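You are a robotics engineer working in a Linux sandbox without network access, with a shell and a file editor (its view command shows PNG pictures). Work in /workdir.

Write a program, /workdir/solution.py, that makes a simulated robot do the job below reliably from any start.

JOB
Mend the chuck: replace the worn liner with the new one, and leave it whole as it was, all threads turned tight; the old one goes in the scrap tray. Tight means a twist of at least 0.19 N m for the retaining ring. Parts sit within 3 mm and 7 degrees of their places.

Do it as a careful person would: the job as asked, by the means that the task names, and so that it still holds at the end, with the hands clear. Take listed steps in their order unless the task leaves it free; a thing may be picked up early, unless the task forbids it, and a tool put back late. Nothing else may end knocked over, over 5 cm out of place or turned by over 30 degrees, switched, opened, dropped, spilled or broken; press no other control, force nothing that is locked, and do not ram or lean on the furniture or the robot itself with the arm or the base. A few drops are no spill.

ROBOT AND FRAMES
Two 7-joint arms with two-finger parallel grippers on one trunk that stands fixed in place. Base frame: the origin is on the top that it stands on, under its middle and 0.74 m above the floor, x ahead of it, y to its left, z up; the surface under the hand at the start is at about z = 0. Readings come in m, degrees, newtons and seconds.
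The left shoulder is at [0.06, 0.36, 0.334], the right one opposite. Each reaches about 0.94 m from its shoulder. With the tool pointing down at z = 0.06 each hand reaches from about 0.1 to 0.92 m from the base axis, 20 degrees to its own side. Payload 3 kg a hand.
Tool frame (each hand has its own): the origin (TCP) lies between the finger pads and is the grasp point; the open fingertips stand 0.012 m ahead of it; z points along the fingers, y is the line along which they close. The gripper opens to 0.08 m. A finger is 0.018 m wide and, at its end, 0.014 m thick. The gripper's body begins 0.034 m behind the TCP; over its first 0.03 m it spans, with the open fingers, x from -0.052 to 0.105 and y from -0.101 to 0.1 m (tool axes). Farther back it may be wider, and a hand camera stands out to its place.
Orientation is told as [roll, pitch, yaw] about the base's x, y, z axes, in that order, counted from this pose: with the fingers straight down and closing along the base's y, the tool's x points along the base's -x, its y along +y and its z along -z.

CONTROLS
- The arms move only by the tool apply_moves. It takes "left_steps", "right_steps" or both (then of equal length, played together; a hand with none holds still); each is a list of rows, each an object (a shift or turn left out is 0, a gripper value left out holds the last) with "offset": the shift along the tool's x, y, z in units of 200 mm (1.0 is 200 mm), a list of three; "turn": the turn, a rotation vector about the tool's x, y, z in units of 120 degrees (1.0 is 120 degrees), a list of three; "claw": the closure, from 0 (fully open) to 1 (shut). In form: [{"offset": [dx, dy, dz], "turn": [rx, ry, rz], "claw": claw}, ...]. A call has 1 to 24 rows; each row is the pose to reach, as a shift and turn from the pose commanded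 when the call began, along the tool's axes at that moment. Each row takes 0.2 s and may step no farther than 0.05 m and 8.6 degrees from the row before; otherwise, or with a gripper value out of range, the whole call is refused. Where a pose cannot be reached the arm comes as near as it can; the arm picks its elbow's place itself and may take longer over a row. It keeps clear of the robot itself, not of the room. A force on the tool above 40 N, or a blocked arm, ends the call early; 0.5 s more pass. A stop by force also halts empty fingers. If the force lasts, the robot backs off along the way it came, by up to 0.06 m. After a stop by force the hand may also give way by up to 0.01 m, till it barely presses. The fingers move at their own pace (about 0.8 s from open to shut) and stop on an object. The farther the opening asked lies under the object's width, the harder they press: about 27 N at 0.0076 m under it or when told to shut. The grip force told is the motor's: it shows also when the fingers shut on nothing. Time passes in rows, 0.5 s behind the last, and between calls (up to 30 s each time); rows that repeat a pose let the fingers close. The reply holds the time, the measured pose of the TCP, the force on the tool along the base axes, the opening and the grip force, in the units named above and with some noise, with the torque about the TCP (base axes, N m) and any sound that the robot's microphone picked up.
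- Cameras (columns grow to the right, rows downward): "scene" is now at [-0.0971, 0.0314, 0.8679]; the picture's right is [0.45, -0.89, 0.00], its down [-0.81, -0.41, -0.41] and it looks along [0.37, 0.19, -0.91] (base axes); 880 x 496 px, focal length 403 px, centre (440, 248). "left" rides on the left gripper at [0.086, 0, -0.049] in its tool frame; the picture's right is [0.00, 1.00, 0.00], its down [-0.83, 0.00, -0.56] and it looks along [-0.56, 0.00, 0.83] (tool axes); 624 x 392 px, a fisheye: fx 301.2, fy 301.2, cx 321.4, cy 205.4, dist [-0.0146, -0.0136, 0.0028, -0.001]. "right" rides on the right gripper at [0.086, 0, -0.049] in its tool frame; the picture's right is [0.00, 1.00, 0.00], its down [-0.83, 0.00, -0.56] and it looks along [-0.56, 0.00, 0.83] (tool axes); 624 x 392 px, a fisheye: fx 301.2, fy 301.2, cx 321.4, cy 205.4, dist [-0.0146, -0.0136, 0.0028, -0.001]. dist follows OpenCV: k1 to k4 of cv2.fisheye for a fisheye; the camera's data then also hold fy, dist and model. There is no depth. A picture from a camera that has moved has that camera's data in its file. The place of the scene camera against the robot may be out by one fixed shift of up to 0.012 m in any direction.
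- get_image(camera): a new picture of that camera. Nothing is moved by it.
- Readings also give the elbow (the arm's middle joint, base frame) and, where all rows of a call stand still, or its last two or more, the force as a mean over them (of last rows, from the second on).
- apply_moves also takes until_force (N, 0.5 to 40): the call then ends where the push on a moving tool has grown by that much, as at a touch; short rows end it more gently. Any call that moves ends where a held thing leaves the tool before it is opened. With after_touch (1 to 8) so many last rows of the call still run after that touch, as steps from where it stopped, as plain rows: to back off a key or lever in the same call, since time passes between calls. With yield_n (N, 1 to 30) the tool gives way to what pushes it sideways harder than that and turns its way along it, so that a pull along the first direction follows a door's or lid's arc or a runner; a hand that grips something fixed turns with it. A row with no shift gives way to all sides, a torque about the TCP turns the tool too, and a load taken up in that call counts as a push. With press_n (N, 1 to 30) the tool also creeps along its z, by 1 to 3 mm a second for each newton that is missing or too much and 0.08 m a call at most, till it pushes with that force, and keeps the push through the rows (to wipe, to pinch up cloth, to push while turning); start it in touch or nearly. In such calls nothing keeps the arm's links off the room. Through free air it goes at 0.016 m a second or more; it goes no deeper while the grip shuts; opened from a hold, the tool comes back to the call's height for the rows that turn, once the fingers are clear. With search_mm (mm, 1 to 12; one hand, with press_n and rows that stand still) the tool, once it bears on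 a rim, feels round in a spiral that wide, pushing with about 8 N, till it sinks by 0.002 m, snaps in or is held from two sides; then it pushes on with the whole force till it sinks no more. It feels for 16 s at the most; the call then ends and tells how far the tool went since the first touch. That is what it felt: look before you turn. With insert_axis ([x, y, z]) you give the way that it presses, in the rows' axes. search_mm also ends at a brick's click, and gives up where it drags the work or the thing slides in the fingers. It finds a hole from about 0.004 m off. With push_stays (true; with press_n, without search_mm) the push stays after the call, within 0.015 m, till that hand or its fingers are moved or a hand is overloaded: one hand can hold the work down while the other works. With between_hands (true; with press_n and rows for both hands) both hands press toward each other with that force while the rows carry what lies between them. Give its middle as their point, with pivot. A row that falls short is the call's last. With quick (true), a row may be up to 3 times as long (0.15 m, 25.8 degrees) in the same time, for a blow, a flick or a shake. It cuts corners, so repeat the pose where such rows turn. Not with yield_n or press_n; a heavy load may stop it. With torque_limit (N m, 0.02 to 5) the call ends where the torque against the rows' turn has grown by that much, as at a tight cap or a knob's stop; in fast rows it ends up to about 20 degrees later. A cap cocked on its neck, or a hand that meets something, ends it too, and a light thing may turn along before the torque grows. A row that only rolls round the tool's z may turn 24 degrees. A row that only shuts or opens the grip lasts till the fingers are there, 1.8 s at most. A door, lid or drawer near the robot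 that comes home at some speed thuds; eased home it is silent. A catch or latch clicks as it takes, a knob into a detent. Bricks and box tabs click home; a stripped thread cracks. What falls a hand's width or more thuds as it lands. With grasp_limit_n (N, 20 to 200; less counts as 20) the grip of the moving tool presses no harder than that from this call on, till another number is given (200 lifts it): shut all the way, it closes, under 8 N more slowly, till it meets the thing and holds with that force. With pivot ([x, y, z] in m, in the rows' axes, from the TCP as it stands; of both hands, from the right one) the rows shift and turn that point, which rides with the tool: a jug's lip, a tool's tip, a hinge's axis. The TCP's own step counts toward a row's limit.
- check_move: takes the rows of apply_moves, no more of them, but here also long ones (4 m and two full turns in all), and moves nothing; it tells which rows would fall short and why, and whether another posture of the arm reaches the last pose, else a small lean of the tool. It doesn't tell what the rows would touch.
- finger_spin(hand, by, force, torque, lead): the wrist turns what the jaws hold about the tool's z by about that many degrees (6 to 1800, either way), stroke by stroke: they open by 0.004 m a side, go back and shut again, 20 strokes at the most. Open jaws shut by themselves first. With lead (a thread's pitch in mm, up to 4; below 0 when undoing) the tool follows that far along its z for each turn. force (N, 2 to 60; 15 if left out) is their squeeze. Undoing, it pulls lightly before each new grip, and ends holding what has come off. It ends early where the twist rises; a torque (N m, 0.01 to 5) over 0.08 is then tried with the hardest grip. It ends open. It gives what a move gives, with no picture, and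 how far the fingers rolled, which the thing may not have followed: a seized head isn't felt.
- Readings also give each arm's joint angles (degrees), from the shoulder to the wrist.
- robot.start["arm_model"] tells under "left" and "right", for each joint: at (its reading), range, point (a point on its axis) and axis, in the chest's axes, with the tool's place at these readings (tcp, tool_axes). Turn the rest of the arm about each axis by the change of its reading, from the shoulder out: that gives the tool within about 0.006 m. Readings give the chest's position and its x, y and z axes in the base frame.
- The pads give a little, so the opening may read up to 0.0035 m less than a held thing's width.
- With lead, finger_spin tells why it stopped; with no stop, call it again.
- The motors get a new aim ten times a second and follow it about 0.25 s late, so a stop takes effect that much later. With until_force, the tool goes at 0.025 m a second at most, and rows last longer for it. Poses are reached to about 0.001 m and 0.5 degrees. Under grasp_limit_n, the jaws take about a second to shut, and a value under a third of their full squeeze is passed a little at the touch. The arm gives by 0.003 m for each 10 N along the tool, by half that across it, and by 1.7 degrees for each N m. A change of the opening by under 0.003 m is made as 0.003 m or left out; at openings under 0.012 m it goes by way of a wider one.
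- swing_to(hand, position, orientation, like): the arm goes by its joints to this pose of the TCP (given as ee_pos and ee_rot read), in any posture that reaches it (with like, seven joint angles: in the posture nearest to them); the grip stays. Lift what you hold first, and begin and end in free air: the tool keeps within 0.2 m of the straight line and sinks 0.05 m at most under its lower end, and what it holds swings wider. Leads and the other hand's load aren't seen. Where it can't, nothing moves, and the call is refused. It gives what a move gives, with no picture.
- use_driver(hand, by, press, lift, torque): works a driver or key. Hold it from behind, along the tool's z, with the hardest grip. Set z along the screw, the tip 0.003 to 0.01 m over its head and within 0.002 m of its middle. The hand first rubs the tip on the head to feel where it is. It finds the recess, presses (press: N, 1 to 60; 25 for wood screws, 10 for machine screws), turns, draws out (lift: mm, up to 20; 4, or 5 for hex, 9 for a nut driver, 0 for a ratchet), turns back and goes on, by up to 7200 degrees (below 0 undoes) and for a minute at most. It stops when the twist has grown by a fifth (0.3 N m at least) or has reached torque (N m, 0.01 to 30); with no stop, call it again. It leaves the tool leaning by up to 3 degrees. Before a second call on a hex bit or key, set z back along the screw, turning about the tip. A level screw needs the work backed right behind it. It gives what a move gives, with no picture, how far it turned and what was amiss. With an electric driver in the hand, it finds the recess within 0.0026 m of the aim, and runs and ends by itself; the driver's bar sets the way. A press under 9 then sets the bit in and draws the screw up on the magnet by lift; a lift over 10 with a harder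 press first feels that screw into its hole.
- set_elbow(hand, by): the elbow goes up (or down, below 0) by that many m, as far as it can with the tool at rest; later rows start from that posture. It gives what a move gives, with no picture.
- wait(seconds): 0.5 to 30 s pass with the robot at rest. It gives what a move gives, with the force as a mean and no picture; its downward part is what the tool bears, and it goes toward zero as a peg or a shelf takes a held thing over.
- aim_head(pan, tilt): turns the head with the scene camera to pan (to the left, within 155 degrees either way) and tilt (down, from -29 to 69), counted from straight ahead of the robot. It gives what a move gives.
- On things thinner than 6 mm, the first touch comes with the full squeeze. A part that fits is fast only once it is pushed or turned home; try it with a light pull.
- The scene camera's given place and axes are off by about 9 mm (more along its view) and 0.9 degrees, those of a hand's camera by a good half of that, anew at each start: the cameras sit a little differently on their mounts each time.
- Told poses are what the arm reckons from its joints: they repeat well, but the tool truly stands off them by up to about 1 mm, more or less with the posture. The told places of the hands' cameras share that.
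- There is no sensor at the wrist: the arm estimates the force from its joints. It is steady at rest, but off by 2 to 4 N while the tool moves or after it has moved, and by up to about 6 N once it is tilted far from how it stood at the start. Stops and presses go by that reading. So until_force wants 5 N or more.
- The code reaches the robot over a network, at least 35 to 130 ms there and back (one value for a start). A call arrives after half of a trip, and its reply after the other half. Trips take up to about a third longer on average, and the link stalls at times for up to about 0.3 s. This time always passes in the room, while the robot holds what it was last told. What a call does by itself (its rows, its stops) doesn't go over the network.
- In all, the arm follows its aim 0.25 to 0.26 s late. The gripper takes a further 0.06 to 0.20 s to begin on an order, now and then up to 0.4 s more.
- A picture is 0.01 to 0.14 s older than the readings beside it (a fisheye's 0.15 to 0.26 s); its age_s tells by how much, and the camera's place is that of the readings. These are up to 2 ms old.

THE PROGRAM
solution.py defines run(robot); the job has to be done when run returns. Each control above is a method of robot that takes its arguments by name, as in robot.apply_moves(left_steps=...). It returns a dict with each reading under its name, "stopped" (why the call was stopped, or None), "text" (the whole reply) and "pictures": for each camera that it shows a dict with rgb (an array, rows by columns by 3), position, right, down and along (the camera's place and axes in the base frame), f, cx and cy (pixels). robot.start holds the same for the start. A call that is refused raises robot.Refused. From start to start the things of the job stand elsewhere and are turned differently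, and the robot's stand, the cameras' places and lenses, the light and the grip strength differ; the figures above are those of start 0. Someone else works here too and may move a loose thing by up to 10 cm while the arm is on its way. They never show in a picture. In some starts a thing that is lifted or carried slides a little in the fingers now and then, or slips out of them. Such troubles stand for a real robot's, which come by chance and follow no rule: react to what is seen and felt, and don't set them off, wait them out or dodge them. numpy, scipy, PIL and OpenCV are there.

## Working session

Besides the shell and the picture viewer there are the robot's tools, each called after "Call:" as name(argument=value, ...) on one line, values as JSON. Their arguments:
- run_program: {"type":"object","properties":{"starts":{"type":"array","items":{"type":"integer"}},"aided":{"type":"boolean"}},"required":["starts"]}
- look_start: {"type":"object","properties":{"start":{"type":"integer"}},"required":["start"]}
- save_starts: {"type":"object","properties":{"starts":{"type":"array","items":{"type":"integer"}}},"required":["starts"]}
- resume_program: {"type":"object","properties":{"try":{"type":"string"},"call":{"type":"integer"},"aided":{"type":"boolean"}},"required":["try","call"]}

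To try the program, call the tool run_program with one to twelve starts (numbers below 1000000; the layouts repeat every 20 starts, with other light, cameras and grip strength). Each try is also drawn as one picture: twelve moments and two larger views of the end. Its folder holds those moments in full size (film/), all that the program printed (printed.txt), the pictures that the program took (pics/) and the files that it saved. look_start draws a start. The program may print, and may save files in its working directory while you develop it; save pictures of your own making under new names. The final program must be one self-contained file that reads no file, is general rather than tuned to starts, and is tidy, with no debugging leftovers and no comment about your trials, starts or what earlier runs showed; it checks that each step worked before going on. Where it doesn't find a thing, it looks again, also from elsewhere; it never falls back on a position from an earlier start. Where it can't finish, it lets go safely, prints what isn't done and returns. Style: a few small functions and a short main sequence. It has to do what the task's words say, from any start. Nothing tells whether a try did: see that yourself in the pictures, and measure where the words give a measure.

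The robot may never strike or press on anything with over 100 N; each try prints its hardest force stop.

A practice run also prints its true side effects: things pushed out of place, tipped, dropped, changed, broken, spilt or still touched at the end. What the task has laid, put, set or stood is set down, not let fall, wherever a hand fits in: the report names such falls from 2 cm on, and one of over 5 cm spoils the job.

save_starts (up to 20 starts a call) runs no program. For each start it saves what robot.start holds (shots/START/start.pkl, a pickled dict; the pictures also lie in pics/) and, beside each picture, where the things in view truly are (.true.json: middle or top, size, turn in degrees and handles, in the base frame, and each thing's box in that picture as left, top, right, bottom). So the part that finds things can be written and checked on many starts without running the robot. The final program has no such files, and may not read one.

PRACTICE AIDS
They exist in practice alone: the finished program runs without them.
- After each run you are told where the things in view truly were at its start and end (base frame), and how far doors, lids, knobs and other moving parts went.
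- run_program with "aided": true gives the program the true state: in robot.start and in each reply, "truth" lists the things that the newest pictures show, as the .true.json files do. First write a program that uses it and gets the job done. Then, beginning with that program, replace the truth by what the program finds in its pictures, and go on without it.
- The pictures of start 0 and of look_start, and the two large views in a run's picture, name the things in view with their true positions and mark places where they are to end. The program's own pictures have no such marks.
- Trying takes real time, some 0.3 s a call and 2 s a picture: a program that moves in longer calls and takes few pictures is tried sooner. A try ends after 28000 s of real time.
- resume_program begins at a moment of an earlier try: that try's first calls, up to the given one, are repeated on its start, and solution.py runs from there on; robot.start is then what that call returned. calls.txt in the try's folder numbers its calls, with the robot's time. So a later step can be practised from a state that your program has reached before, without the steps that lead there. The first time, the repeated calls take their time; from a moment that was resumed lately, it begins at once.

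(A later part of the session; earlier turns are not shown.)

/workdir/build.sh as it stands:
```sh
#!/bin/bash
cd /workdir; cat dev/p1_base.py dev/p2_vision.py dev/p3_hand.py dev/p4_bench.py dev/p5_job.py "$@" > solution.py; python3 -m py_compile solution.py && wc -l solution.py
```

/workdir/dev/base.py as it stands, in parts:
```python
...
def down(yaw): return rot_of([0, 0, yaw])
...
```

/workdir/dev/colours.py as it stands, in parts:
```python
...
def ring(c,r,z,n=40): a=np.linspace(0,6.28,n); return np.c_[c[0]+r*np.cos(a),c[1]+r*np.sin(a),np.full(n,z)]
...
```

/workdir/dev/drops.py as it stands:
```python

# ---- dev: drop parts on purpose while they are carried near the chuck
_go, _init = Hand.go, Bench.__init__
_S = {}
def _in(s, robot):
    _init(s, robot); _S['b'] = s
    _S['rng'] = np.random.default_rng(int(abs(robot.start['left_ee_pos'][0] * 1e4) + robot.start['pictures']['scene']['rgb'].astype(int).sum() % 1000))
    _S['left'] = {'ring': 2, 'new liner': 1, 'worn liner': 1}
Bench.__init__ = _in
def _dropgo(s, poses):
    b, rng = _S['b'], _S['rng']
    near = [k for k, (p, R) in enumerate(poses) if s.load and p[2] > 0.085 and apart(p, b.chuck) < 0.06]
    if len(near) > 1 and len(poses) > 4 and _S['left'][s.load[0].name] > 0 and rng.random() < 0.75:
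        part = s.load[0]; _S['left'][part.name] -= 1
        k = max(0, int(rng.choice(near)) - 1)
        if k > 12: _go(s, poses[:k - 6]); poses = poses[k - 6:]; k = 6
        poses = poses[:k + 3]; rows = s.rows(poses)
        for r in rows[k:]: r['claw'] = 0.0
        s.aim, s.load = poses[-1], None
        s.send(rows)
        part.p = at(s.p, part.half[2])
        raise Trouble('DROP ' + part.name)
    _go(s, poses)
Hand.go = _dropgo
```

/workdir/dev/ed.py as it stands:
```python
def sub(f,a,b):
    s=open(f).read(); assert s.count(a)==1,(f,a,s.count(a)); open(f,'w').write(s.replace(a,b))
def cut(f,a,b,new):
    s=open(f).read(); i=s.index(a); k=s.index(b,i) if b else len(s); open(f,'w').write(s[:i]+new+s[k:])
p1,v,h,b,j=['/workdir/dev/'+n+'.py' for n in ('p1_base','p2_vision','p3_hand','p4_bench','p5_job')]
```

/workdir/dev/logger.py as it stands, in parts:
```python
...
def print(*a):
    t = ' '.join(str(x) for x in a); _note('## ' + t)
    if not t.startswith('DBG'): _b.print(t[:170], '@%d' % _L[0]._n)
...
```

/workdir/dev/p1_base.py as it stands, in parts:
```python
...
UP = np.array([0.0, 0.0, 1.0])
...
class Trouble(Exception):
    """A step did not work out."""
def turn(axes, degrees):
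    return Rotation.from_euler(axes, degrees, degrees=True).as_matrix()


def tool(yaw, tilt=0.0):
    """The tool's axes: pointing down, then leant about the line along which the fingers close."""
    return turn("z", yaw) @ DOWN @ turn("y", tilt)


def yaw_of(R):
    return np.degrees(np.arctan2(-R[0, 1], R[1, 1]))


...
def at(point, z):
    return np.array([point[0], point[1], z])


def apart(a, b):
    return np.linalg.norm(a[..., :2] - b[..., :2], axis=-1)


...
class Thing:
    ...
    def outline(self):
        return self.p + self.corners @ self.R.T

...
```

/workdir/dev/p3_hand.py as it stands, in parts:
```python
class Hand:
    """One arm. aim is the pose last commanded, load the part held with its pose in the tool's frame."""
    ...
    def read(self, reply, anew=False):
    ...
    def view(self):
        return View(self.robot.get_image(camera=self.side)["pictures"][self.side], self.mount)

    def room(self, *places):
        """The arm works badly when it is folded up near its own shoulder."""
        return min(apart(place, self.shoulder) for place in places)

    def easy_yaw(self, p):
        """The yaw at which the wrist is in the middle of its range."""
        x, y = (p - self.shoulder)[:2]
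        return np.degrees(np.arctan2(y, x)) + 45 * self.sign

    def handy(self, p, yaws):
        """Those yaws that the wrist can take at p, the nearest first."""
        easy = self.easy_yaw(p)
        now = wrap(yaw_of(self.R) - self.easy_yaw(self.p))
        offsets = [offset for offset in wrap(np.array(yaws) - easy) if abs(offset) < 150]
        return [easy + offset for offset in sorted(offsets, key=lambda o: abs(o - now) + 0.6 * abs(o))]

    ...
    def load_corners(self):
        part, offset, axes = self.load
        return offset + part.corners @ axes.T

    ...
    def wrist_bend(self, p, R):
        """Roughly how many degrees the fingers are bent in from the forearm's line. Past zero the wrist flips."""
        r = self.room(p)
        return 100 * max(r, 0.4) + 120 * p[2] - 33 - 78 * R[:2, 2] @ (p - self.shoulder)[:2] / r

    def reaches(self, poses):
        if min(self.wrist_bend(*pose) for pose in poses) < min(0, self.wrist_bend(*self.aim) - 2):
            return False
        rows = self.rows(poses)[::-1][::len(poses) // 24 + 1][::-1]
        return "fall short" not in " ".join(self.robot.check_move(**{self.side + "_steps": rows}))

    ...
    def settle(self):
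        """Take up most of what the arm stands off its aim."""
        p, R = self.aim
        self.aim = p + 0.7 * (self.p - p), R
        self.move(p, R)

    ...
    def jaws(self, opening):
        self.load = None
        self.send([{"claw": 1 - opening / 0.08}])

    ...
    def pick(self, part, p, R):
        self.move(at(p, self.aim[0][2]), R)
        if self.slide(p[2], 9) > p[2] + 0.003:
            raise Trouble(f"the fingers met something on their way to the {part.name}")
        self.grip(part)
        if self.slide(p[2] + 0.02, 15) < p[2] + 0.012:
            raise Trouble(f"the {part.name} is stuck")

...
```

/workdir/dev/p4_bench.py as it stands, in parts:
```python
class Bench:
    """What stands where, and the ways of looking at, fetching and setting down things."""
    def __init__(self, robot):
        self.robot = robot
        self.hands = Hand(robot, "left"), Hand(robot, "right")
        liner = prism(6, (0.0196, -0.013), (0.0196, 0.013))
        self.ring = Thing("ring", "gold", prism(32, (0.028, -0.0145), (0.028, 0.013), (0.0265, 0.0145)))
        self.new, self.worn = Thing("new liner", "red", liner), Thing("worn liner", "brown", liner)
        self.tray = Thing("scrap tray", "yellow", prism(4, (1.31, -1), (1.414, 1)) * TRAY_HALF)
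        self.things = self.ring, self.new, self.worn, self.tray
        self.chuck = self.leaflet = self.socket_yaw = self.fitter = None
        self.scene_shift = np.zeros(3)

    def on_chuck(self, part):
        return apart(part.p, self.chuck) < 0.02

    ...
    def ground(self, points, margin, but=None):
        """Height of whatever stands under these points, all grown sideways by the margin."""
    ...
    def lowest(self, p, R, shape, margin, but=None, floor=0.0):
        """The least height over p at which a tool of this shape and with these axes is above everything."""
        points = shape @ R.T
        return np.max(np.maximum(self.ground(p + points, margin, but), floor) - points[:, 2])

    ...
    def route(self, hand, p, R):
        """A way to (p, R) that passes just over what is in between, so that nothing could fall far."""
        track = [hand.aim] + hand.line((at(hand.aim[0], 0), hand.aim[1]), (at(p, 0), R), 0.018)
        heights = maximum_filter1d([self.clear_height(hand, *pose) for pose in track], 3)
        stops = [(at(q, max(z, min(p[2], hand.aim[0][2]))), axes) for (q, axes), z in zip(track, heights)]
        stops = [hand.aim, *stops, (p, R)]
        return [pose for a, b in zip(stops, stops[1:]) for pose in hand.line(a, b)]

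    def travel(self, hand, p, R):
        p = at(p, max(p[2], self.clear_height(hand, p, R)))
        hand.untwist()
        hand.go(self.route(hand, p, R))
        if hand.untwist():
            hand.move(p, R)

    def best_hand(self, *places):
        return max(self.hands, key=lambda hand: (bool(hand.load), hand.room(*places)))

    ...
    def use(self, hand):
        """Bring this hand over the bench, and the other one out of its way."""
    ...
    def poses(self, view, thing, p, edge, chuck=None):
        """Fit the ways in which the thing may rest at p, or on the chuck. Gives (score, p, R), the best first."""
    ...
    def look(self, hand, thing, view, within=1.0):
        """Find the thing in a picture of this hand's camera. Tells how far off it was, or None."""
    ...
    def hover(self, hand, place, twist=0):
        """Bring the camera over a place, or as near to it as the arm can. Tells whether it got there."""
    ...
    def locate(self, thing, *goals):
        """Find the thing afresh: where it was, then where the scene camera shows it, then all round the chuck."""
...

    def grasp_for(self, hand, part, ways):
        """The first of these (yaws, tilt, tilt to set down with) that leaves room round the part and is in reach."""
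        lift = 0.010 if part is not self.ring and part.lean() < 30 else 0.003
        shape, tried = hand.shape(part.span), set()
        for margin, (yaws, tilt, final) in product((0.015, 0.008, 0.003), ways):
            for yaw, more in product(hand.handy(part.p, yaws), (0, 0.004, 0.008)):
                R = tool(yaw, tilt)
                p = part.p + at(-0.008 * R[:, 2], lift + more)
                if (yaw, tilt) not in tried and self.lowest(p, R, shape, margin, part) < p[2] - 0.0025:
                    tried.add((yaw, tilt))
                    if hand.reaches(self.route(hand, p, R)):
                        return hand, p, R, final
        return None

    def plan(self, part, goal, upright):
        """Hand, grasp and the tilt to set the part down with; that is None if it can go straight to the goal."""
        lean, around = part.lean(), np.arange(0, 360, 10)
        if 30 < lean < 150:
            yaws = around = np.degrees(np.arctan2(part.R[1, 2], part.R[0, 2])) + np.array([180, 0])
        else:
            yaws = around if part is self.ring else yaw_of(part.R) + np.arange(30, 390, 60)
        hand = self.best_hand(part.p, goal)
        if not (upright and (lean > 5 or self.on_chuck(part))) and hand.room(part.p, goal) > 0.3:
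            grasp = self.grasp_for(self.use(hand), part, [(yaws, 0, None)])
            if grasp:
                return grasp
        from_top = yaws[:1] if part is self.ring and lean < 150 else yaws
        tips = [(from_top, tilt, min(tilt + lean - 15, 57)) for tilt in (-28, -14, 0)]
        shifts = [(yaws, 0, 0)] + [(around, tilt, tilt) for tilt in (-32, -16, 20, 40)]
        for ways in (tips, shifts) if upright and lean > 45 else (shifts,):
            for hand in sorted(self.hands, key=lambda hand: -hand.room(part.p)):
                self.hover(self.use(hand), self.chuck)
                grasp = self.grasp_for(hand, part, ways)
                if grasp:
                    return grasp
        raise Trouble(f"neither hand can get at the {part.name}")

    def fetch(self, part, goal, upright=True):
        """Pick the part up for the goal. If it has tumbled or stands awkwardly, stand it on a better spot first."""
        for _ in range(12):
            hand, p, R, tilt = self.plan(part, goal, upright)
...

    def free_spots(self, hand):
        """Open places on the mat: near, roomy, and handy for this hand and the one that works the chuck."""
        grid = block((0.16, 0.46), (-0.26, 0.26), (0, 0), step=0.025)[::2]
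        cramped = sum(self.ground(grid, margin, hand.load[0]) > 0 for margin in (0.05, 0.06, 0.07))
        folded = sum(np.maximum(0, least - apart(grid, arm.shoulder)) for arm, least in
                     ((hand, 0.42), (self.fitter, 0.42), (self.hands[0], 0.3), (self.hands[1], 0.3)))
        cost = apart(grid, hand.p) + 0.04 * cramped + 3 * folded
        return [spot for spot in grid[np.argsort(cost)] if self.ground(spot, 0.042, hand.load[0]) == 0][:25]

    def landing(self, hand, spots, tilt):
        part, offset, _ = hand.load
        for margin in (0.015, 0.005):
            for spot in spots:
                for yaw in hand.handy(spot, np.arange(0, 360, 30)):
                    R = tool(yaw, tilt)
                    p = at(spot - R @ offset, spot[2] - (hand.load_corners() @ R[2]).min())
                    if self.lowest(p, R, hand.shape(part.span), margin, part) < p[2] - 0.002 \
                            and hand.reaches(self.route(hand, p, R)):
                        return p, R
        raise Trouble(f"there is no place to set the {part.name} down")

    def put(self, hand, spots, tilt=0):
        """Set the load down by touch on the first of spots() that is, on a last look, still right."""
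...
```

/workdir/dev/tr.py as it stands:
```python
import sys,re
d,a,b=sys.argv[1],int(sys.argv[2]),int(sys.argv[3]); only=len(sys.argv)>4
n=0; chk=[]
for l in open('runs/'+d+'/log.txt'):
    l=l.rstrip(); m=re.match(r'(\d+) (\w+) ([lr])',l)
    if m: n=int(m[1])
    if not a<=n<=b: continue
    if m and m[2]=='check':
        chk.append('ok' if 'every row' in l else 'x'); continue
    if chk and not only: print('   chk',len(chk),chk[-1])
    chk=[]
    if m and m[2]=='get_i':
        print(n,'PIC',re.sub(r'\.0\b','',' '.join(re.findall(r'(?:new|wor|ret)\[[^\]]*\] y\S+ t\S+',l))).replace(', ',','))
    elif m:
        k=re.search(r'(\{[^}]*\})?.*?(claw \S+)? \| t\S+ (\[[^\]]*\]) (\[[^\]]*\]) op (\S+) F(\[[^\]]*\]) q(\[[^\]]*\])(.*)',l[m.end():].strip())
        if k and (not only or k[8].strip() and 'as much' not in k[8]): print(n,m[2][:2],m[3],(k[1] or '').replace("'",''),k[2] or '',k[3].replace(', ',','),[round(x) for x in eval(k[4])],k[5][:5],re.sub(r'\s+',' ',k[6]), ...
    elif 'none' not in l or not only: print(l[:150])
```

View /tmp/a.png

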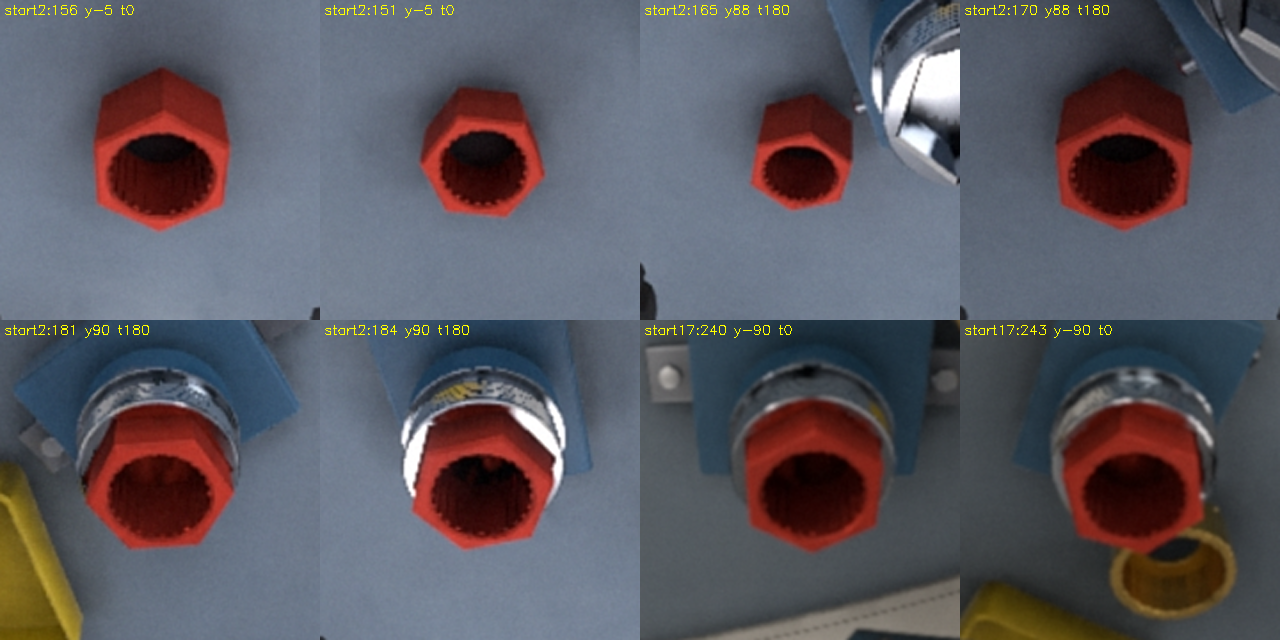

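```bash
cd /workdir
python3 - <<'E'
exec(open('/workdir/dev/ed.py').read())
sub(b,'''        self.scene_shift = np.zeros(3)
''','''        self.scene_shift, self.failed_grasps = np.zeros(3), []
''')
cut(b,'    def grasp_for(','    def free_spots(','''    def grasp_for(self, hand, part, ways):
        """The first of these (yaws, tilt, tilt to set down with) that leaves room round the part and is in reach."""
        lift = 0.010 if part is not self.ring and part.lean() < 30 else 0.003
        shape, spent = hand.shape(part.span), [R for who, p, R in self.failed_grasps
                                               if who is hand and apart(p, part.p) < 0.005]
        for margin, (yaws, tilt, final) in product((0.015, 0.008, 0.003), ways):
            for yaw, more in product(hand.handy(part.p, yaws), (0, 0.004, 0.008)):
                R = tool(yaw, tilt)
                p = part.p + at(-0.008 * R[:, 2], lift + more)
                if all(np.linalg.norm(R - other) > 0.2 for other in spent) \\
                        and self.lowest(p, R, shape, margin, part) < p[2] - 0.0025:
                    if hand.reaches(self.route(hand, p, R)):
                        return hand, p, R, final
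                    spent.append(R)
        return None

    def plan(self, part, goal, upright):
        """Hand, grasp and the tilt to set the part down with; that is None if it can go straight to the goal."""
        lean, around = part.lean(), np.arange(0, 360, 10)
        if 30 < lean < 150:
            yaws = np.degrees(np.arctan2(part.R[1, 2], part.R[0, 2])) + np.array([180, 0])
        else:
            yaws = around if part is self.ring else yaw_of(part.R) + np.arange(30, 390, 60)
        hand = self.best_hand(part.p, goal)
        if not (upright and (lean > 5 or self.on_chuck(part))) and hand.room(part.p, goal) > 0.3:
            grasp = self.grasp_for(self.use(hand), part, [(yaws, 0, None)])
            if grasp:
                return grasp
        from_top = yaws[:1] if part is self.ring and lean < 150 else yaws
        steepest = 57 if part is self.ring else 49
        tips = [(from_top, tilt, min(tilt + lean - 15, steepest)) for tilt in (-28, -14, 0)]
        shifts = [(choice, tilt, tilt) for choice in (yaws, around) for tilt in (0, -16, -32, 20, 40)]
        for ways in (tips, shifts) if upright and lean > 45 else (shifts,):
            for hand in sorted(self.hands, key=lambda hand: -hand.room(part.p)):
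                self.hover(self.use(hand), self.chuck)
                grasp = self.grasp_for(hand, part, ways)
                if grasp:
                    return grasp
        self.failed_grasps = []
        raise Trouble(f"neither hand can get at the {part.name}")

    def take(self, hand, part, p, R):
        """Go over the grasp, look again and, if the part is still there, pick it up. Tells whether it was."""
        place, axes = part.p, part.R
        self.failed_grasps.append((hand, place, R))
        hand.jaws(part.span)
        self.travel(hand, p + 0.055 * UP, R)
        hand.settle()
        moved = 0 if part is self.worn and self.on_chuck(part) else self.look(hand, part, hand.view())
        if moved is None:
            self.locate(part)
        elif moved < 0.005 and abs(part.R[:, 2] @ axes[:, 2]) > 0.97:
            if part is self.new and part.lean() < 5:
                R = turn("z", (yaw_of(part.R) - yaw_of(axes) + 30) % 60 - 30) @ R
            hand.pick(part, p + part.p - place, R)
            self.failed_grasps = []
        return bool(hand.load)

    def fetch(self, part, goal, upright=True):
        """Pick the part up for the goal. If it has tumbled or stands awkwardly, stand it on a better spot first."""
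        for _ in range(12):
            hand, p, R, tilt = self.plan(part, goal, upright)
            if self.take(hand, part, p, R):
                if tilt is None:
                    return hand
                self.put(hand, lambda: self.free_spots(hand), tilt)
                self.locate(part, goal)
        raise Trouble(f"the {part.name} will not come to rest where it can be taken")

''')
sub(b,'''        part, offset, _ = hand.load
        for margin in (0.015, 0.005):
            for spot in spots:
                for yaw in hand.handy(spot, np.arange(0, 360, 30)):
                    R = tool(yaw, tilt)
                    p = at(spot - R @ offset, spot[2] - (hand.load_corners() @ R[2]).min())
                    if self.lowest(p, R, hand.shape(part.span), margin, part) < p[2] - 0.002 \\
                            and hand.reaches(self.route(hand, p, R)):
                        return p, R
''','''        """The tool's pose for setting the load down. A part that will lie is turned so that it is easy to tip up."""
        part, offset, axes = hand.load
        for margin, spot in product((0.015, 0.005), spots):
            choices = [tool(yaw, tilt) for yaw in hand.handy(spot, np.arange(0, 360, 30))]
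            easy = tool(hand.easy_yaw(spot) + 30 * hand.sign)[:, 0]
            for R in sorted(choices, key=lambda R: -round(0.7 * easy @ R @ axes[:, 2])):
                p = at(spot - R @ offset, spot[2] - (hand.load_corners() @ R[2]).min())
                if self.lowest(p, R, hand.shape(part.span), margin, part) < p[2] - 0.002 \\
                        and hand.reaches(self.route(hand, p, R)):
                    return p, R
''')
E
./build.sh dev/logger.py dev/drops.py
```

```text
899 solution.py
```

```bash
cd /workdir; sed -i 's/np.linalg.norm(R - other) > 0.2/np.linalg.norm(R - other) > 0.3/' dev/p4_bench.py; ./build.sh dev/logger.py dev/drops.py
```

```text
899 solution.py
```

Call:
run_program(starts=[9,10,14,17,13,7], aided=true)

```text
start 9: the program ran to its end; ended at 850 s after 453 calls; force stops 1, the hardest at 40 N; side effects: none; picture: runs/030_start9/film.png
truly, at the start (base frame, m): new liner middle [0.411, -0.063, 0.013], turned 45.0 degrees; retaining ring middle [0.33, -0.09, 0.077], turned -90.0 degrees; worn liner middle [0.33, -0.09, 0.073], turned -90.0 degrees; scrap tray top [0.242, 0.145, 0.004], turned -98.0 degrees; leaflet middle [0.601, 0.005, 0.133], turned -99.0 degrees; waiting bin middle [0.64, 0.46, 0.038], turned -87.0 degrees; serviced bin middle [0.632, -0.63, 0.038], turned -92.0 degrees
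truly, at the end (base frame, m): new liner middle [0.33, -0.09, 0.073], turned -90.0 degrees; retaining ring middle [0.33, -0.09, 0.077], turned -124.0 degrees; worn liner middle [0.248, 0.144, 0.021], turned -91.0 degrees; scrap tray top [0.242, 0.146, 0.004], turned -98.0 degrees
take_ring_off: DROP ring @78
scrap_worn_liner: DROP worn liner @105
fit_new_liner: DROP new liner @196
screw_ring_on: DROP ring @347
the chuck is mended @453

start 10: the program ran to its end; ended at 533 s after 297 calls; force stops 0; side effects: none; picture: runs/030_start10/film.png
truly, at the start (base frame, m): new liner middle [0.416, -0.13, 0.013], turned -176.0 degrees; retaining ring middle [0.33, -0.14, 0.077], turned -90.0 degrees; worn liner middle [0.33, -0.14, 0.073], turned -90.0 degrees; scrap tray top [0.332, 0.083, 0.004], turned -65.0 degrees; leaflet middle [0.579, -0.18, 0.133], turned -90.0 degrees; scrap tray middle [0.332, 0.083, 0.014], turned -65.0 degrees; serviced bin middle [0.632, -0.68, 0.038], turned -92.0 degrees; waiting bin middle [0.64, 0.41, 0.038], turned -87.0 degrees
truly, at the end (base frame, m): new liner middle [0.33, -0.14, 0.073], turned -90.0 degrees; retaining ring middle [0.33, -0.14, 0.077], turned 40.0 degrees; worn liner middle [0.34, 0.082, 0.017], turned -30.0 degrees; scrap tray top [0.332, 0.083, 0.004], turned -65.0 degrees
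take_ring_off: DROP ring @78
take_ring_off: DROP ring @97
scrap_worn_liner: DROP worn liner @155
scrap_worn_liner: the worn liner is stuck @167
put: the worn liner slipped out of the fingers @170
fit_new_liner: DROP new liner @215
the chuck is mended @297

start 14: the program ran to its end; ended at 502 s after 260 calls; force stops 1, the hardest at 40 N; side effects: none; picture: runs/030_start14/film.png
truly, at the start (base frame, m): new liner middle [0.271, -0.155, 0.013], turned 140.0 degrees; retaining ring middle [0.33, 0.01, 0.077], turned -90.0 degrees; worn liner middle [0.33, 0.01, 0.073], turned -90.0 degrees; scrap tray top [0.204, 0.199, 0.004], turned -53.0 degrees; leaflet middle [0.582, 0.047, 0.133], turned -79.0 degrees; waiting bin middle [0.64, 0.56, 0.038], turned -87.0 degrees; scrap tray middle [0.204, 0.199, 0.014], turned -53.0 degrees
truly, at the end (base frame, m): new liner middle [0.33, 0.01, 0.073], turned 150.0 degrees; retaining ring middle [0.33, 0.01, 0.077], turned 18.0 degrees; worn liner middle [0.206, 0.203, 0.017], turned -150.0 degrees; scrap tray top [0.205, 0.2, 0.004], turned -53.0 degrees
take_ring_off: DROP ring @85
take_ring_off: DROP ring @98
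scrap_worn_liner: DROP worn liner @144
fit_new_liner: DROP new liner @186
the chuck is mended @260

start 17: the program ran to its end; ended at 2795 s after 1782 calls; force stops 0; side effects: none; picture: runs/030_start17/film.png
truly, at the start (base frame, m): new liner middle [0.133, -0.25, 0.013], turned -10.0 degrees; retaining ring middle [0.23, 0.01, 0.077], turned -90.0 degrees; worn liner middle [0.23, 0.01, 0.073], turned -90.0 degrees; scrap tray top [0.221, 0.216, 0.004], turned -102.0 degrees; leaflet middle [0.479, -0.013, 0.133], turned -70.0 degrees; waiting bin middle [0.54, 0.56, 0.038], turned -87.0 degrees
truly, at the end (base frame, m): new liner middle [0.322, -0.086, 0.017], turned 150.0 degrees; retaining ring middle [0.149, 0.111, 0.015], turned 153.0 degrees; worn liner middle [0.224, 0.216, 0.017], turned -90.0 degrees; scrap tray top [0.222, 0.217, 0.004], turned -102.0 degrees
take_ring_off: DROP ring @78
take_ring_off: DROP ring @97
fit_new_liner: DROP new liner @218
fit_new_liner: the fingers missed the new liner @275
fit_new_liner: the new liner will not come to rest where it can be taken @651
fit_new_liner: the new liner will not come to rest where it can be taken @1027
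fit_new_liner: the new liner will not come to rest where it can be taken @1403
fit_new_liner: the new liner will not come to rest where it can be taken @1779
not done: fit_new_liner, screw_ring_on @1782

start 13: the program ran to its end; ended at 797 s after 521 calls; force stops 0; side effects: none; picture: runs/030_start13/film.png
truly, at the start (base frame, m): new liner middle [0.301, 0.033, 0.013], turned 59.0 degrees; retaining ring middle [0.23, -0.04, 0.077], turned -90.0 degrees; worn liner middle [0.23, -0.04, 0.073], turned -90.0 degrees; scrap tray top [0.209, 0.212, 0.004], turned -73.0 degrees; leaflet middle [0.497, -0.006, 0.133], turned -105.0 degrees; waiting bin middle [0.54, 0.51, 0.038], turned -87.0 degrees
truly, at the end (base frame, m): new liner middle [0.23, -0.04, 0.073], turned 149.0 degrees; retaining ring middle [0.23, -0.04, 0.077], turned 23.0 degrees; worn liner middle [0.232, 0.198, 0.017], turned 15.0 degrees; scrap tray top [0.209, 0.213, 0.004], turned -73.0 degrees
scrap_worn_liner: DROP worn liner @109
scrap_worn_liner: the worn liner is stuck @127
put: the worn liner slipped out of the fingers @130
fit_new_liner: DROP new liner @197
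screw_ring_on: DROP ring @259
screw_ring_on: the fingers missed the ring @309
screw_ring_on: DROP ring @396
the chuck is mended @521

start 7: the program ran to its end; ended at 571 s after 338 calls; force stops 0; side effects: none; picture: runs/030_start7/film.png
truly, at the start (base frame, m): new liner middle [0.142, -0.226, 0.013], turned 89.0 degrees; retaining ring middle [0.23, -0.09, 0.077], turned -90.0 degrees; worn liner middle [0.23, -0.09, 0.073], turned -90.0 degrees; scrap tray top [0.255, 0.143, 0.004], turned -114.0 degrees; leaflet middle [0.456, -0.214, 0.133], turned -86.0 degrees; serviced bin middle [0.532, -0.63, 0.038], turned -92.0 degrees
truly, at the end (base frame, m): new liner middle [0.23, -0.09, 0.073], turned 30.0 degrees; retaining ring middle [0.23, -0.09, 0.077], turned 159.0 degrees; worn liner middle [0.255, 0.143, 0.017], turned 0.0 degrees; scrap tray top [0.255, 0.145, 0.004], turned -114.0 degrees
scrap_worn_liner: DROP worn liner @110
fit_new_liner: the left hand was held up: out of reach @164
fit_new_liner: DROP new liner @234
screw_ring_on: DROP ring @297
the chuck is mended @338
```

```bash
cd /workdir; python3 dev/tr.py 030_start17 216 345 | cut -c1-170
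```

```text
216 ap l  claw 1.00 [0.2972,-0.135,0.023] [0, 0, -116] 0.023 [ 2 -2 -1] [ 60 33 4 125 -5 22 -48] 
217 ap l {until_force: 15}  [0.2975,-0.1347,0.0431] [0, 0, -116] 0.023 [ 1 -2 0] [ 59 30 4 126 -5 24 -48] 
218 ap l  claw 0.00 [0.2437,-0.0228,0.1074] [0, 0, -119] 0.079 [ 2 -1 -1] [ 56 6 8 152 -3 22 -52] 
## fit_new_liner: DROP new liner
219 ap l  claw 0.03 [0.2437,-0.0228,0.1073] [0, 0, -119] 0.079 [ 2 -1 -1] [ 56 6 8 152 -3 22 -52] 
   chk 1 ok
221 ap l   [0.2427,-0.0225,0.1193] [0, 0, -109] 0.079 [ 1 -1 -1] [ 56 4 8 152 -2 24 -43] 
222 PIC new[0.244,-0.068,0.017] y-63 t90 ret[0.149,0.111,0.015] y153 t180 wor[0.224,0.216,0.017] y-90 t0
   LOOK new liner [ 0.2441 -0.068   0.017 ] yaw-155.4 lean90 moved 45.3
   chk 1 ok
224 ap l   [0.2282,0.0098,0.1499] [0, 0, -109] 0.079 [ 1 -1 -2] [ 56 -6 9 158 2 28 -46] 
225 ap l   [0.2592,-0.0394,0.3301] [0, 0, -109] 0.079 [ 1 -2 -2] [ 57 -17 6 138 2 60 -47] 
   chk 1 ok
229 ap r   [0.2295,0.0093,0.1507] [0, 0, 110] 0.059 [1 2 3] [ 61 -4 5 155 1 29 -46] 
230 ap r   [0.2599,0.059,0.3303] [0, 0, 109] 0.059 [0 2 0] [ 62 -14 2 134 1 60 -46] 
   chk 1 ok
234 ap l   [0.229,0.0103,0.1501] [0, 0, -109] 0.079 [ 1 -3 0] [ 60 -6 4 158 2 28 -46] 
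   chk 1 ok
236 ap l  claw 0.26 [0.229,0.0102,0.15] [0, 0, -109] 0.059 [ 1 -4 0] [ 60 -6 4 158 2 28 -46] 
237 ap l   [0.2421,-0.059,0.0789] [0, -14, 122] 0.059 [ 2 0 -1] [ 48 19 17 136 -6 40 -169] 
238 ap l   [0.2443,-0.0698,0.0794] [0, -16, 100] 0.059 [ 2 0 -2] [ 51 21 16 132 -13 45 -182] 
239 ap l   [0.2444,-0.0698,0.0795] [0, -16, 100] 0.059 [ 2 0 -2] [ 51 21 16 132 -13 45 -182] 
240 PIC new[0.244,-0.068,0.017] y-63 t90 ret[0.149,0.111,0.015] y153 t180 wor[0.224,0.216,0.017] y-90 t0
   LOOK new liner [ 0.2442 -0.069   0.017 ] yaw-151.4 lean90 moved 1.0
241 ap l   [0.2442,-0.0707,0.0791] [0, -16, 100] 0.059 [ 2 0 -2] [ 51 21 16 131 -13 45 -182] 
242 ap l {until_force: 9}  [0.2445,-0.0714,0.0241] [0, -16, 100] 0.059 [ 2 -1 -2] [ 52 29 15 130 -17 39 -179] 
243 ap l  claw 1.00 [0.2445,-0.0714,0.024] [0, -16, 100] 0.017 [ 2 -1 -2] [ 52 29 14 130 -17 39 -179] 
244 ap l {until_force: 15}  [0.2443,-0.0715,0.0436] [0, -16, 100] 0.017 [ 0 -2 -2] [ 51 26 16 130 -16 41 -180] 
   chk 1 ok
246 ap l   [0.2873,-0.0797,0.0653] [0, -16, -110] 0.017 [ 1 -2 -1] [ 54 21 11 140 46 11 -90] 
247 ap l   [0.3186,-0.0863,0.0647] [0, -16, 0] 0.017 [ 1 -2 -2] [121 40 -51 134 47 20 35] 
248 PIC new[0.322,-0.085,0.058] y-179 t87 ret[0.149,0.111,0.015] y153 t180 wor[0.224,0.216,0.017] y-90 t0
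   LOOK ring none
   LOOK worn liner none
   LOOK scrap tray none
   chk 1 ok
250 ap l   [0.3187,-0.0864,0.0648] [0, -16, 0] 0.017 [ 1 -2 -2] [121 40 -51 134 47 20 35] 
251 ap l {until_force: 5}  [0.3188,-0.0866,0.0239] [0, -16, 0] 0.017 [1 0 0] [115 45 -43 132 52 16 32]  STOP 16 (left hand): F changed by as much as was asked
252 ap l  claw 0.26 [0.3188,-0.0866,0.0238] [0, -16, 1] 0.059 [ 2 0 -1] [115 45 -43 132 52 17 32] 
   chk 1 ok
254 ap l   [0.3209,-0.0856,0.1203] [0, 0, -104] 0.059 [ 2 -3 0] [ 91 18 -30 134 17 32 -57] 
255 PIC new[0.323,-0.084,0.017] y-178 t90 ret[0.149,0.111,0.015] y153 t180 wor[0.224,0.216,0.017] y-90 t0
   LOOK new liner [ 0.3224 -0.083   0.017 ] yaw-87.0 lean90 moved 3.8
   chk 1 ok
257 ap l   [0.2294,0.0103,0.1509] [0, 0, -109] 0.059 [ 0 -2 -1] [ 94 -8 -31 158 -7 28 -40] 
258 ap l   [0.26,-0.0394,0.3303] [0, 0, -108] 0.059 [ 1 -2 -1] [ 97 -20 -32 137 -12 60 -35] 
   chk 1 ok
262 ap r   [0.229,0.0097,0.1503] [0, 0, 110] 0.059 [ 1 1 -1] [ 61 -4 4 155 1 29 -46] 
263 ap r   [0.2601,0.0589,0.3308] [0, 0, 110] 0.059 [ 1 0 -1] [ 63 -14 2 134 1 60 -46] 
   chk 1 ok
267 ap l   [0.2301,0.0102,0.1504] [0, 0, -109] 0.059 [ 0 -1 -1] [ 60 -6 4 158 1 28 -46] 
   chk 1 ok
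269 ap l  claw 0.26 [0.23,0.01,0.1504] [0, 0, -109] 0.059 [ 0 -1 -1] [ 60 -6 4 158 1 28 -46] 
270 ap l   [0.3224,-0.0835,0.0754] [0, 0, -10] 0.059 [ 1 -2 -2] [ 72 22 -12 134 11 25 41] 
271 ap l   [0.3224,-0.0834,0.0754] [0, 0, -10] 0.059 [ 1 -2 -2] [ 72 22 -12 134 11 25 41] 
272 PIC new[0.323,-0.084,0.017] y-178 t90 ret[0.149,0.111,0.015] y153 t180 wor[0.224,0.216,0.017] y-90 t0
   LOOK new liner [ 0.3221 -0.0841  0.017 ] yaw93.5 lean90 moved 1.1
273 ap l   [0.3222,-0.0848,0.0756] [0, 0, -10] 0.059 [ 1 -2 -1] [ 72 22 -12 134 11 25 41] 
274 ap l {until_force: 9}  [0.3224,-0.0844,0.0206] [0, 0, -10] 0.059 [ 0 -2 -2] [ 70 30 -8 131 14 19 39] 
275 ap l  claw 1.00 [0.3224,-0.0843,0.0202] [0, 0, -10] 0.002 [ 0 -2 -2] [ 70 30 -8 131 14 19 39] 
## fit_new_liner: the fingers missed the new liner
276 ap l  claw 0.03 [0.3218,-0.085,0.02] [0, 0, -10] 0.078 [ 1 -1 -1] [ 70 30 -9 132 14 18 39] 
   chk 1 ok
278 ap l   [0.3223,-0.0841,0.1206] [0, 0, -104] 0.078 [ 1 -1 -1] [ 51 15 8 134 -4 30 -42] 
279 PIC new[0.322,-0.088,0.017] y169 t90 ret[0.149,0.111,0.015] y153 t180 wor[0.224,0.216,0.017] y-90 t0
   LOOK new liner [ 0.3216 -0.0874  0.017 ] yaw-100.1 lean90 moved 3.3
   chk 1 ok
281 ap l   [0.2292,0.0098,0.1499] [0, 0, -109] 0.078 [ 2 -2 -1] [ 52 -6 13 158 4 28 -47] 
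282 ap l   [0.2602,-0.039,0.3302] [0, 0, -108] 0.078 [ 1 -2 -2] [ 54 -18 9 138 3 59 -48] 
   chk 1 ok
286 ap r   [0.23,0.0099,0.1501] [0, 0, 110] 0.059 [ 1 1 -1] [ 61 -4 4 155 0 28 -45] 
287 ap r   [0.2599,0.0592,0.3302] [0, 0, 110] 0.059 [0 1 0] [ 63 -14 2 134 0 60 -45] 
   chk 1 ok
291 ap l   [0.2291,0.0096,0.1504] [0, 0, -109] 0.078 [ 1 -1 -2] [ 60 -6 4 158 2 28 -46] 
   chk 1 ok
293 ap l  claw 0.26 [0.2292,0.0096,0.1503] [0, 0, -109] 0.059 [ 1 -1 -2] [ 60 -6 4 158 2 28 -46] 
294 ap l   [0.3194,-0.0923,0.0746] [0, 40, -100] 0.059 [ 0 -1 -1] [ 70 37 -4 104 -19 74 -22] 
295 ap l   [0.3209,-0.0926,0.0748] [0, 40, -100] 0.059 [ 0 -1 -1] [ 70 37 -4 104 -19 74 -22] 
296 PIC new[0.322,-0.088,0.017] y169 t90 ret[0.149,0.111,0.015] y153 t180 wor[0.224,0.216,0.017] y-90 t0
   LOOK new liner [ 0.3215 -0.0885  0.017 ] yaw79.5 lean90 moved 1.1
297 ap l   [0.3207,-0.0934,0.0746] [0, 40, -100] 0.059 [ 0 -1 -1] [ 70 37 -4 104 -19 74 -22] 
298 ap l {until_force: 9}  [0.321,-0.0938,0.02] [0, 40, -100] 0.059 [ 1 0 -1] [ 70 44 -3 102 -20 70 -20] 
299 ap l  claw 1.00 [0.321,-0.0938,0.0199] [0, 40, -100] 0.026 [ 1 -1 -1] [ 70 44 -3 102 -20 70 -20] 
300 ap l {until_force: 15}  [0.3209,-0.0935,0.0406] [0, 40, -100] 0.026 [ 2 0 -3] [ 70 42 -3 103 -20 72 -21] 
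   chk 1 ok
302 ap l   [0.3184,-0.0914,0.0616] [0, 40, -120] 0.026 [ 1 0 -1] [ 73 35 -4 112 -30 64 -30] 
303 PIC new[0.323,-0.084,0.059] y150 t91 ret[0.149,0.111,0.015] y153 t180 wor[0.224,0.216,0.017] y-90 t0
   LOOK ring none
   LOOK worn liner none
   LOOK scrap tray none
   chk 1 ok
305 ap l   [0.3184,-0.0913,0.0615] [0, 40, -120] 0.026 [ 1 0 -1] [ 73 35 -4 112 -30 65 -30] 
306 ap l {until_force: 5}  [0.3184,-0.0919,0.0196] [0, 40, -120] 0.026 [ 1 -1 0] [ 72 40 -4 110 -31 62 -28]  STOP 15 (left hand): F changed by as much as was asked
307 ap l  claw 0.26 [0.3184,-0.0919,0.0195] [0, 40, -120] 0.059 [1 0 0] [ 72 40 -4 110 -31 62 -28] 
   chk 1 ok
309 ap l   [0.3212,-0.0868,0.1196] [0, 0, -104] 0.059 [ 0 -2 0] [ 50 16 10 134 -5 30 -41] 
310 PIC new[0.322,-0.085,0.017] y150 t90 ret[0.149,0.111,0.015] y153 t180 wor[0.224,0.216,0.017] y-90 t0
   LOOK new liner [ 0.3221 -0.083   0.017 ] yaw-119.3 lean90 moved 4.4
   chk 1 ok
312 ap l   [0.2291,0.01,0.1502] [0, 0, -109] 0.059 [ 1 -2 0] [ 50 -6 14 158 4 28 -47] 
313 ap l   [0.2604,-0.0405,0.3309] [0, 0, -108] 0.059 [ 2 -1 -1] [ 52 -17 11 137 4 60 -48] 
   chk 1 ok
317 ap r   [0.2285,0.0103,0.1505] [0, 0, 110] 0.059 [0 2 0] [ 61 -4 5 155 1 29 -45] 
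318 ap r   [0.2596,0.0594,0.3306] [0, 0, 110] 0.059 [ 2 1 -2] [ 62 -14 2 134 1 60 -46] 
   chk 1 ok
322 ap l   [0.2289,0.0095,0.1505] [0, 0, -109] 0.059 [ 2 -1 -1] [ 60 -6 4 158 2 28 -46] 
   chk 1 ok
324 ap l  claw 0.26 [0.229,0.0094,0.1504] [0, 0, -109] 0.059 [ 2 -1 -1] [ 60 -6 4 158 2 28 -46] 
325 ap l   [0.3188,-0.0878,0.0753] [0, 40, -119] 0.059 [ 1 -1 -2] [ 73 33 -4 113 -30 65 -30] 
326 ap l   [0.32,-0.0878,0.0753] [0, 40, -119] 0.059 [ 1 -1 -2] [ 73 33 -4 113 -30 65 -30] 
327 PIC new[0.322,-0.085,0.017] y150 t90 ret[0.149,0.111,0.015] y153 t180 wor[0.224,0.216,0.017] y-90 t0
   LOOK new liner [ 0.3221 -0.0852  0.017 ] yaw60.7 lean90 moved 2.2
328 ap l   [0.3197,-0.0902,0.0752] [0, 40, -119] 0.059 [ 2 -1 -2] [ 73 33 -4 113 -30 65 -30] 
329 ap l {until_force: 9}  [0.319,-0.0903,0.0197] [0, 40, -119] 0.059 [ 1 -1 -1] [ 73 40 -4 110 -31 61 -27] 
330 ap l  claw 1.00 [0.319,-0.0904,0.0197] [0, 40, -119] 0.026 [ 1 -1 0] [ 73 40 -4 110 -31 61 -27] 
331 ap l {until_force: 15}  [0.3188,-0.0899,0.0402] [0, 40, -119] 0.026 [ 0 0 -2] [ 72 38 -4 111 -31 62 -28] 
   chk 1 ok
333 ap l   [0.3184,-0.0924,0.0609] [0, 40, -120] 0.026 [ 1 0 -2] [ 72 35 -3 112 -31 64 -29] 
334 PIC new[0.322,-0.086,0.058] y150 t90 ret[0.149,0.111,0.015] y153 t180 wor[0.224,0.216,0.017] y-90 t0
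   LOOK ring none
   LOOK worn liner none
   LOOK scrap tray none
   chk 1 ok
336 ap l   [0.3185,-0.0924,0.0609] [0, 40, -120] 0.026 [ 1 0 -2] [ 72 35 -3 112 -31 64 -29] 
337 ap l {until_force: 5}  [0.3184,-0.0927,0.0199] [0, 40, -120] 0.026 [ 1 -1 0] [ 72 40 -3 110 -32 61 -28]  STOP 16 (left hand): F changed by as much as was asked
338 ap l  claw 0.26 [0.3184,-0.0927,0.0199] [0, 40, -120] 0.059 [ 1 -1 -1] [ 72 40 -3 110 -32 61 -28] 
   chk 1 ok
340 ap l   [0.321,-0.0882,0.1196] [0, 0, -105] 0.059 [ 0 -3 -1] [ 49 16 10 134 -5 31 -42] 
341 PIC new[0.322,-0.086,0.017] y150 t90 ret[0.149,0.111,0.015] y153 t180 wor[0.224,0.216,0.017] y-90 t0
   LOOK new liner [ 0.3216 -0.0843  0.017 ] yaw-120.5 lean90 moved 3.1
   chk 1 ok
343 ap l   [0.2293,0.0103,0.15] [0, 0, -109] 0.059 [ 1 -2 -2] [ 50 -6 15 158 4 28 -48] 
344 ap l   [0.2601,-0.0396,0.3305] [0, 0, -109] 0.059 [ 1 -2 -2] [ 52 -18 11 138 4 59 -49] 
```

```bash
cd /workdir; cat > dev/fake.py <<'E'
# offline planner test: python3 dev/fake.py [n]
import sys,glob,pickle,re,collections,time
for f in ('p1_base','p2_vision','p3_hand','p4_bench'): exec(open('/workdir/dev/%s.py'%f).read())
start=pickle.load(open(glob.glob('/workdir/shots/*/start.pkl')[0],'rb'))
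class Robot:
    start=start; Refused=KeyError
    def check_move(s,**k): return {'ok':1}
def layouts():
    out={}
    for d in sorted(glob.glob('/workdir/runs/02[346]_start*')):
        k=int(d.split('start')[1])%20
        T={}
        for f in sorted(glob.glob(d+'/shot*.pkl'))[:5]:
            for t in pickle.load(open(f,'rb'))['truth'] or []:
                if t.get('centre'): T.setdefault(t['name'],t)
        if 'leaflet' in T and 'scrap tray' in T: out[k]=T
    return out
def make(T):
    b=Bench(Robot()); b.chuck=at(T['retaining ring']['centre'],0)
    R=turn('z',T['leaflet']['yaw']+90); b.leaflet=at(T['leaflet']['centre'],0)-0.0965*R[:,0],R
    b.tray.p=np.array(T['scrap tray']['centre']); b.tray.R=turn('z',T['scrap tray']['yaw'])
    b.new.p=np.array(T['new liner']['centre']); b.new.R=turn('z',T['new liner']['yaw'])
    b.fitter=b.best_hand(b.chuck)
    for h in b.hands:
        h.chuck=b.chuck; h.p=at(b.chuck,.15); h.R=tool(h.easy_yaw(h.p)); h.aim=h.p,h.R; h.opening=.06
    b.use=lambda h:h; b.hover=lambda *a:True
    b.route=lambda h,p,R:[(p,R)]
    return b
Hand.reaches=lambda s,poses: s.wrist_bend(*poses[-1])>0 and s.room(poses[-1][0]-0.2*poses[-1][1][:,2])>0.27
def rest(part,R):
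    z=R[:,2]; lean=np.degrees(np.arccos(z[2])); lim=np.degrees(np.arctan(part.half[0]/part.half[2]))
    az=np.degrees(np.arctan2(z[1],z[0]))
    if lean<lim: return turn('z',az),part.half[2]
    if lean>180-lim: return (turn('xz',[180,az]) if part.name=='ring' else turn('z',az)),part.half[2]
    return turn('yz',[90,az]),part.half[0]
def simulate(b,part):
    log=[]
    for n in range(12):
        try:
            h,p,R,tilt=b.plan(part,b.chuck,True)
            if tilt is None: return n,log
            h.p,h.R=p,R; h.aim=p,R; h.load=part,R.T@(part.p-p)*[1,0,1],R.T@part.R
            q,S=b.landing(h,b.free_spots(h),tilt)
            part.R,z=rest(part,S@h.load[2]); part.p=at(q+S@h.load[1],z); h.load=None
            log.append('%s %.0f/%.0f->%.0f %s lean%.0f'%(h.side[0],yaw_of(R),np.degrees(np.arcsin(R[2,0])),tilt,np.round(part.p[:2],2),part.lean()))
        except Trouble as e: return str(e)[:12],log
    return 'loop',log
if __name__=='__main__':
    L=layouts(); rng=np.random.default_rng(0); C=collections.defaultdict(collections.Counter)
    def job(a):
        k,i=a; rng=np.random.default_rng(k*1000+i); b=make(L[k]); part=b.ring if i%2 else b.new
        other=b.new if i%2 else b.ring
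        if other is b.ring:
            h=b.fitter; h.load=b.ring,np.zeros(3),h.R.T; b.ring.p=b.free_spots(h)[0]+0.0145*UP; h.load=None
        elif i%4==1: b.new.p=at(b.chuck,.073)
        while True:
            p=b.chuck+at(rng.normal(0,.09,2),0)
            mode=rng.choice(['lie','lie','flip','up']); az=rng.uniform(0,360)
            part.R,z=rest(part,turn('yz',[dict(lie=90,flip=180,up=0)[mode],az])); part.p=at(p,z)
            o=part.outline()
            if (b.ground(o,-0.004,part)<=o[:,2]+1e-4).all() and b.ground(p,0,part)==0 and p[0]>0.1: break
        p0=np.round(part.p,3); r,log=simulate(b,part)
        return k,i,part.name,mode,p0,round(az),r,log
    from multiprocessing import Pool
    for k,i,name,mode,p0,az,r,log in Pool().map(job,[(k,i) for k in L for i in range(int(sys.argv[1]))]):
        C[name,mode][r]+=1
        if isinstance(r,str) or r>5: print(k,i,name,mode,p0,az,r,log[-3:])
    print(len(L))
    for k in C: print(k,dict(C[k]))
E
ls shots | head -3; nproc; time python3 dev/fake.py 8
```

```text
0
1
10
2
4 1 ring lie [0.393 0.001 0.028] 341 loop ['r -30/0->0 [0.39 0.01] lean90', 'r -30/0->0 [0.39 0.01] lean90', 'r -30/0->0 [0.39 0.01] lean90']
1 1 ring lie [0.286 0.053 0.028] 329 loop ['r -0/0->0 [0.3  0.01] lean90', 'r -0/0->0 [0.3  0.01] lean90', 'r -0/0->0 [0.3  0.01] lean90']
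1 4 new liner lie [0.286 0.086 0.017] 45 7 ['l 40/0->0 [ 0.34 -0.24] lean90', 'l 40/0->0 [ 0.34 -0.24] lean90', 'l 127/-28->47 [ 0.34 -0.24] lean0']
13 7 ring lie [0.376 0.049 0.028] 268 loop ['r -0/0->0 [0.37 0.09] lean90', 'r -0/0->0 [0.37 0.09] lean90', 'r -0/0->0 [0.37 0.09] lean90']
17 1 ring flip [0.265 0.088 0.028] 329 loop ['r 120/40->40 [0.37 0.26] lean90', 'r 120/40->40 [0.37 0.26] lean90', 'r 120/40->40 [0.37 0.26] lean90']
17 2 new liner lie [0.152 0.031 0.017] 17 8 ['r 70/0->0 [0.16 0.11] lean90', 'r 70/0->0 [0.16 0.11] lean90', 'r -123/-28->47 [ 0.28 -0.11] lean0']
17 3 ring lie [0.144 0.077 0.028] 291 loop ['r 120/40->40 [0.37 0.26] lean90', 'r 120/40->40 [0.37 0.26] lean90', 'r 120/40->40 [0.37 0.26] lean90']
5 3 ring flip [ 0.277 -0.247  0.014] 128 loop ['l 30/-32->-32 [ 0.32 -0.26] lean90', 'l 30/-32->-32 [ 0.32 -0.26] lean90', 'l 30/-32->-32 [ 0.32 -0.26] lean90']
7 2 new liner flip [0.427 0.034 0.013] 131 neither hand []
7 3 ring lie [ 0.29  -0.169  0.028] 181 loop ['l 150/20->20 [ 0.3  -0.19] lean90', 'l 150/20->20 [ 0.3  -0.19] lean90', 'l 150/20->20 [ 0.3  -0.19] lean90']
7 5 ring lie [ 0.135 -0.124  0.028] 73 loop ['l 0/0->0 [ 0.3  -0.19] lean90', 'l 0/0->0 [ 0.3  -0.19] lean90', 'l 0/0->0 [ 0.3  -0.19] lean90']
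11 1 ring lie [ 0.381 -0.094  0.028] 100 loop ['l -30/0->0 [ 0.39 -0.11] lean90', 'l -30/0->0 [ 0.39 -0.11] lean90', 'l -30/0->0 [ 0.39 -0.11] lean90']
12 3 ring flip [0.226 0.112 0.014] 74 neither hand []
14 2 new liner lie [ 0.415 -0.029  0.017] 268 loop ['l 30/0->0 [ 0.44 -0.04] lean90', 'l 30/0->0 [ 0.44 -0.04] lean90', 'l 30/0->0 [ 0.44 -0.04] lean90']
18 1 ring lie [0.397 0.145 0.028] 252 loop ['r -30/0->0 [0.44 0.19] lean90', 'r -30/0->0 [0.44 0.19] lean90', 'r -30/0->0 [0.44 0.19] lean90']
3 6 new liner lie [ 0.339 -0.009  0.017] 124 loop ['l 30/20->20 [ 0.39 -0.04] lean90', 'l 30/20->20 [ 0.39 -0.04] lean90', 'l 30/20->20 [ 0.39 -0.04] lean90']
20
('new liner', np.str_('lie')) {1: 20, 2: 13, 7: 1, 5: 2, 8: 1, 3: 2, 'loop': 2}
('ring', np.str_('lie')) {1: 25, 'loop': 8, 2: 7, 3: 2}
('new liner', np.str_('up')) {0: 19, 2: 2, 1: 1}
('ring', np.str_('flip')) {2: 12, 'loop': 2, 'neither hand': 1}
('ring', np.str_('up')) {0: 22, 1: 1}
('new liner', np.str_('flip')) {0: 11, 1: 3, 'neither hand': 1, 2: 2}/workdir/dev/fake.py:31: RuntimeWarning: invalid value encountered in arccos
  z=R[:,2]; lean=np.degrees(np.arccos(z[2])); lim=np.degrees(np.arctan(part.half[0]/part.half[2]))
/workdir/dev/fake.py:31: RuntimeWarning: invalid value encountered in arccos
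  z=R[:,2]; lean=np.degrees(np.arccos(z[2])); lim=np.degrees(np.arctan(part.half[0]/part.half[2]))

real	0m19.661s
user	0m36.557s
sys	0m0.095s
```

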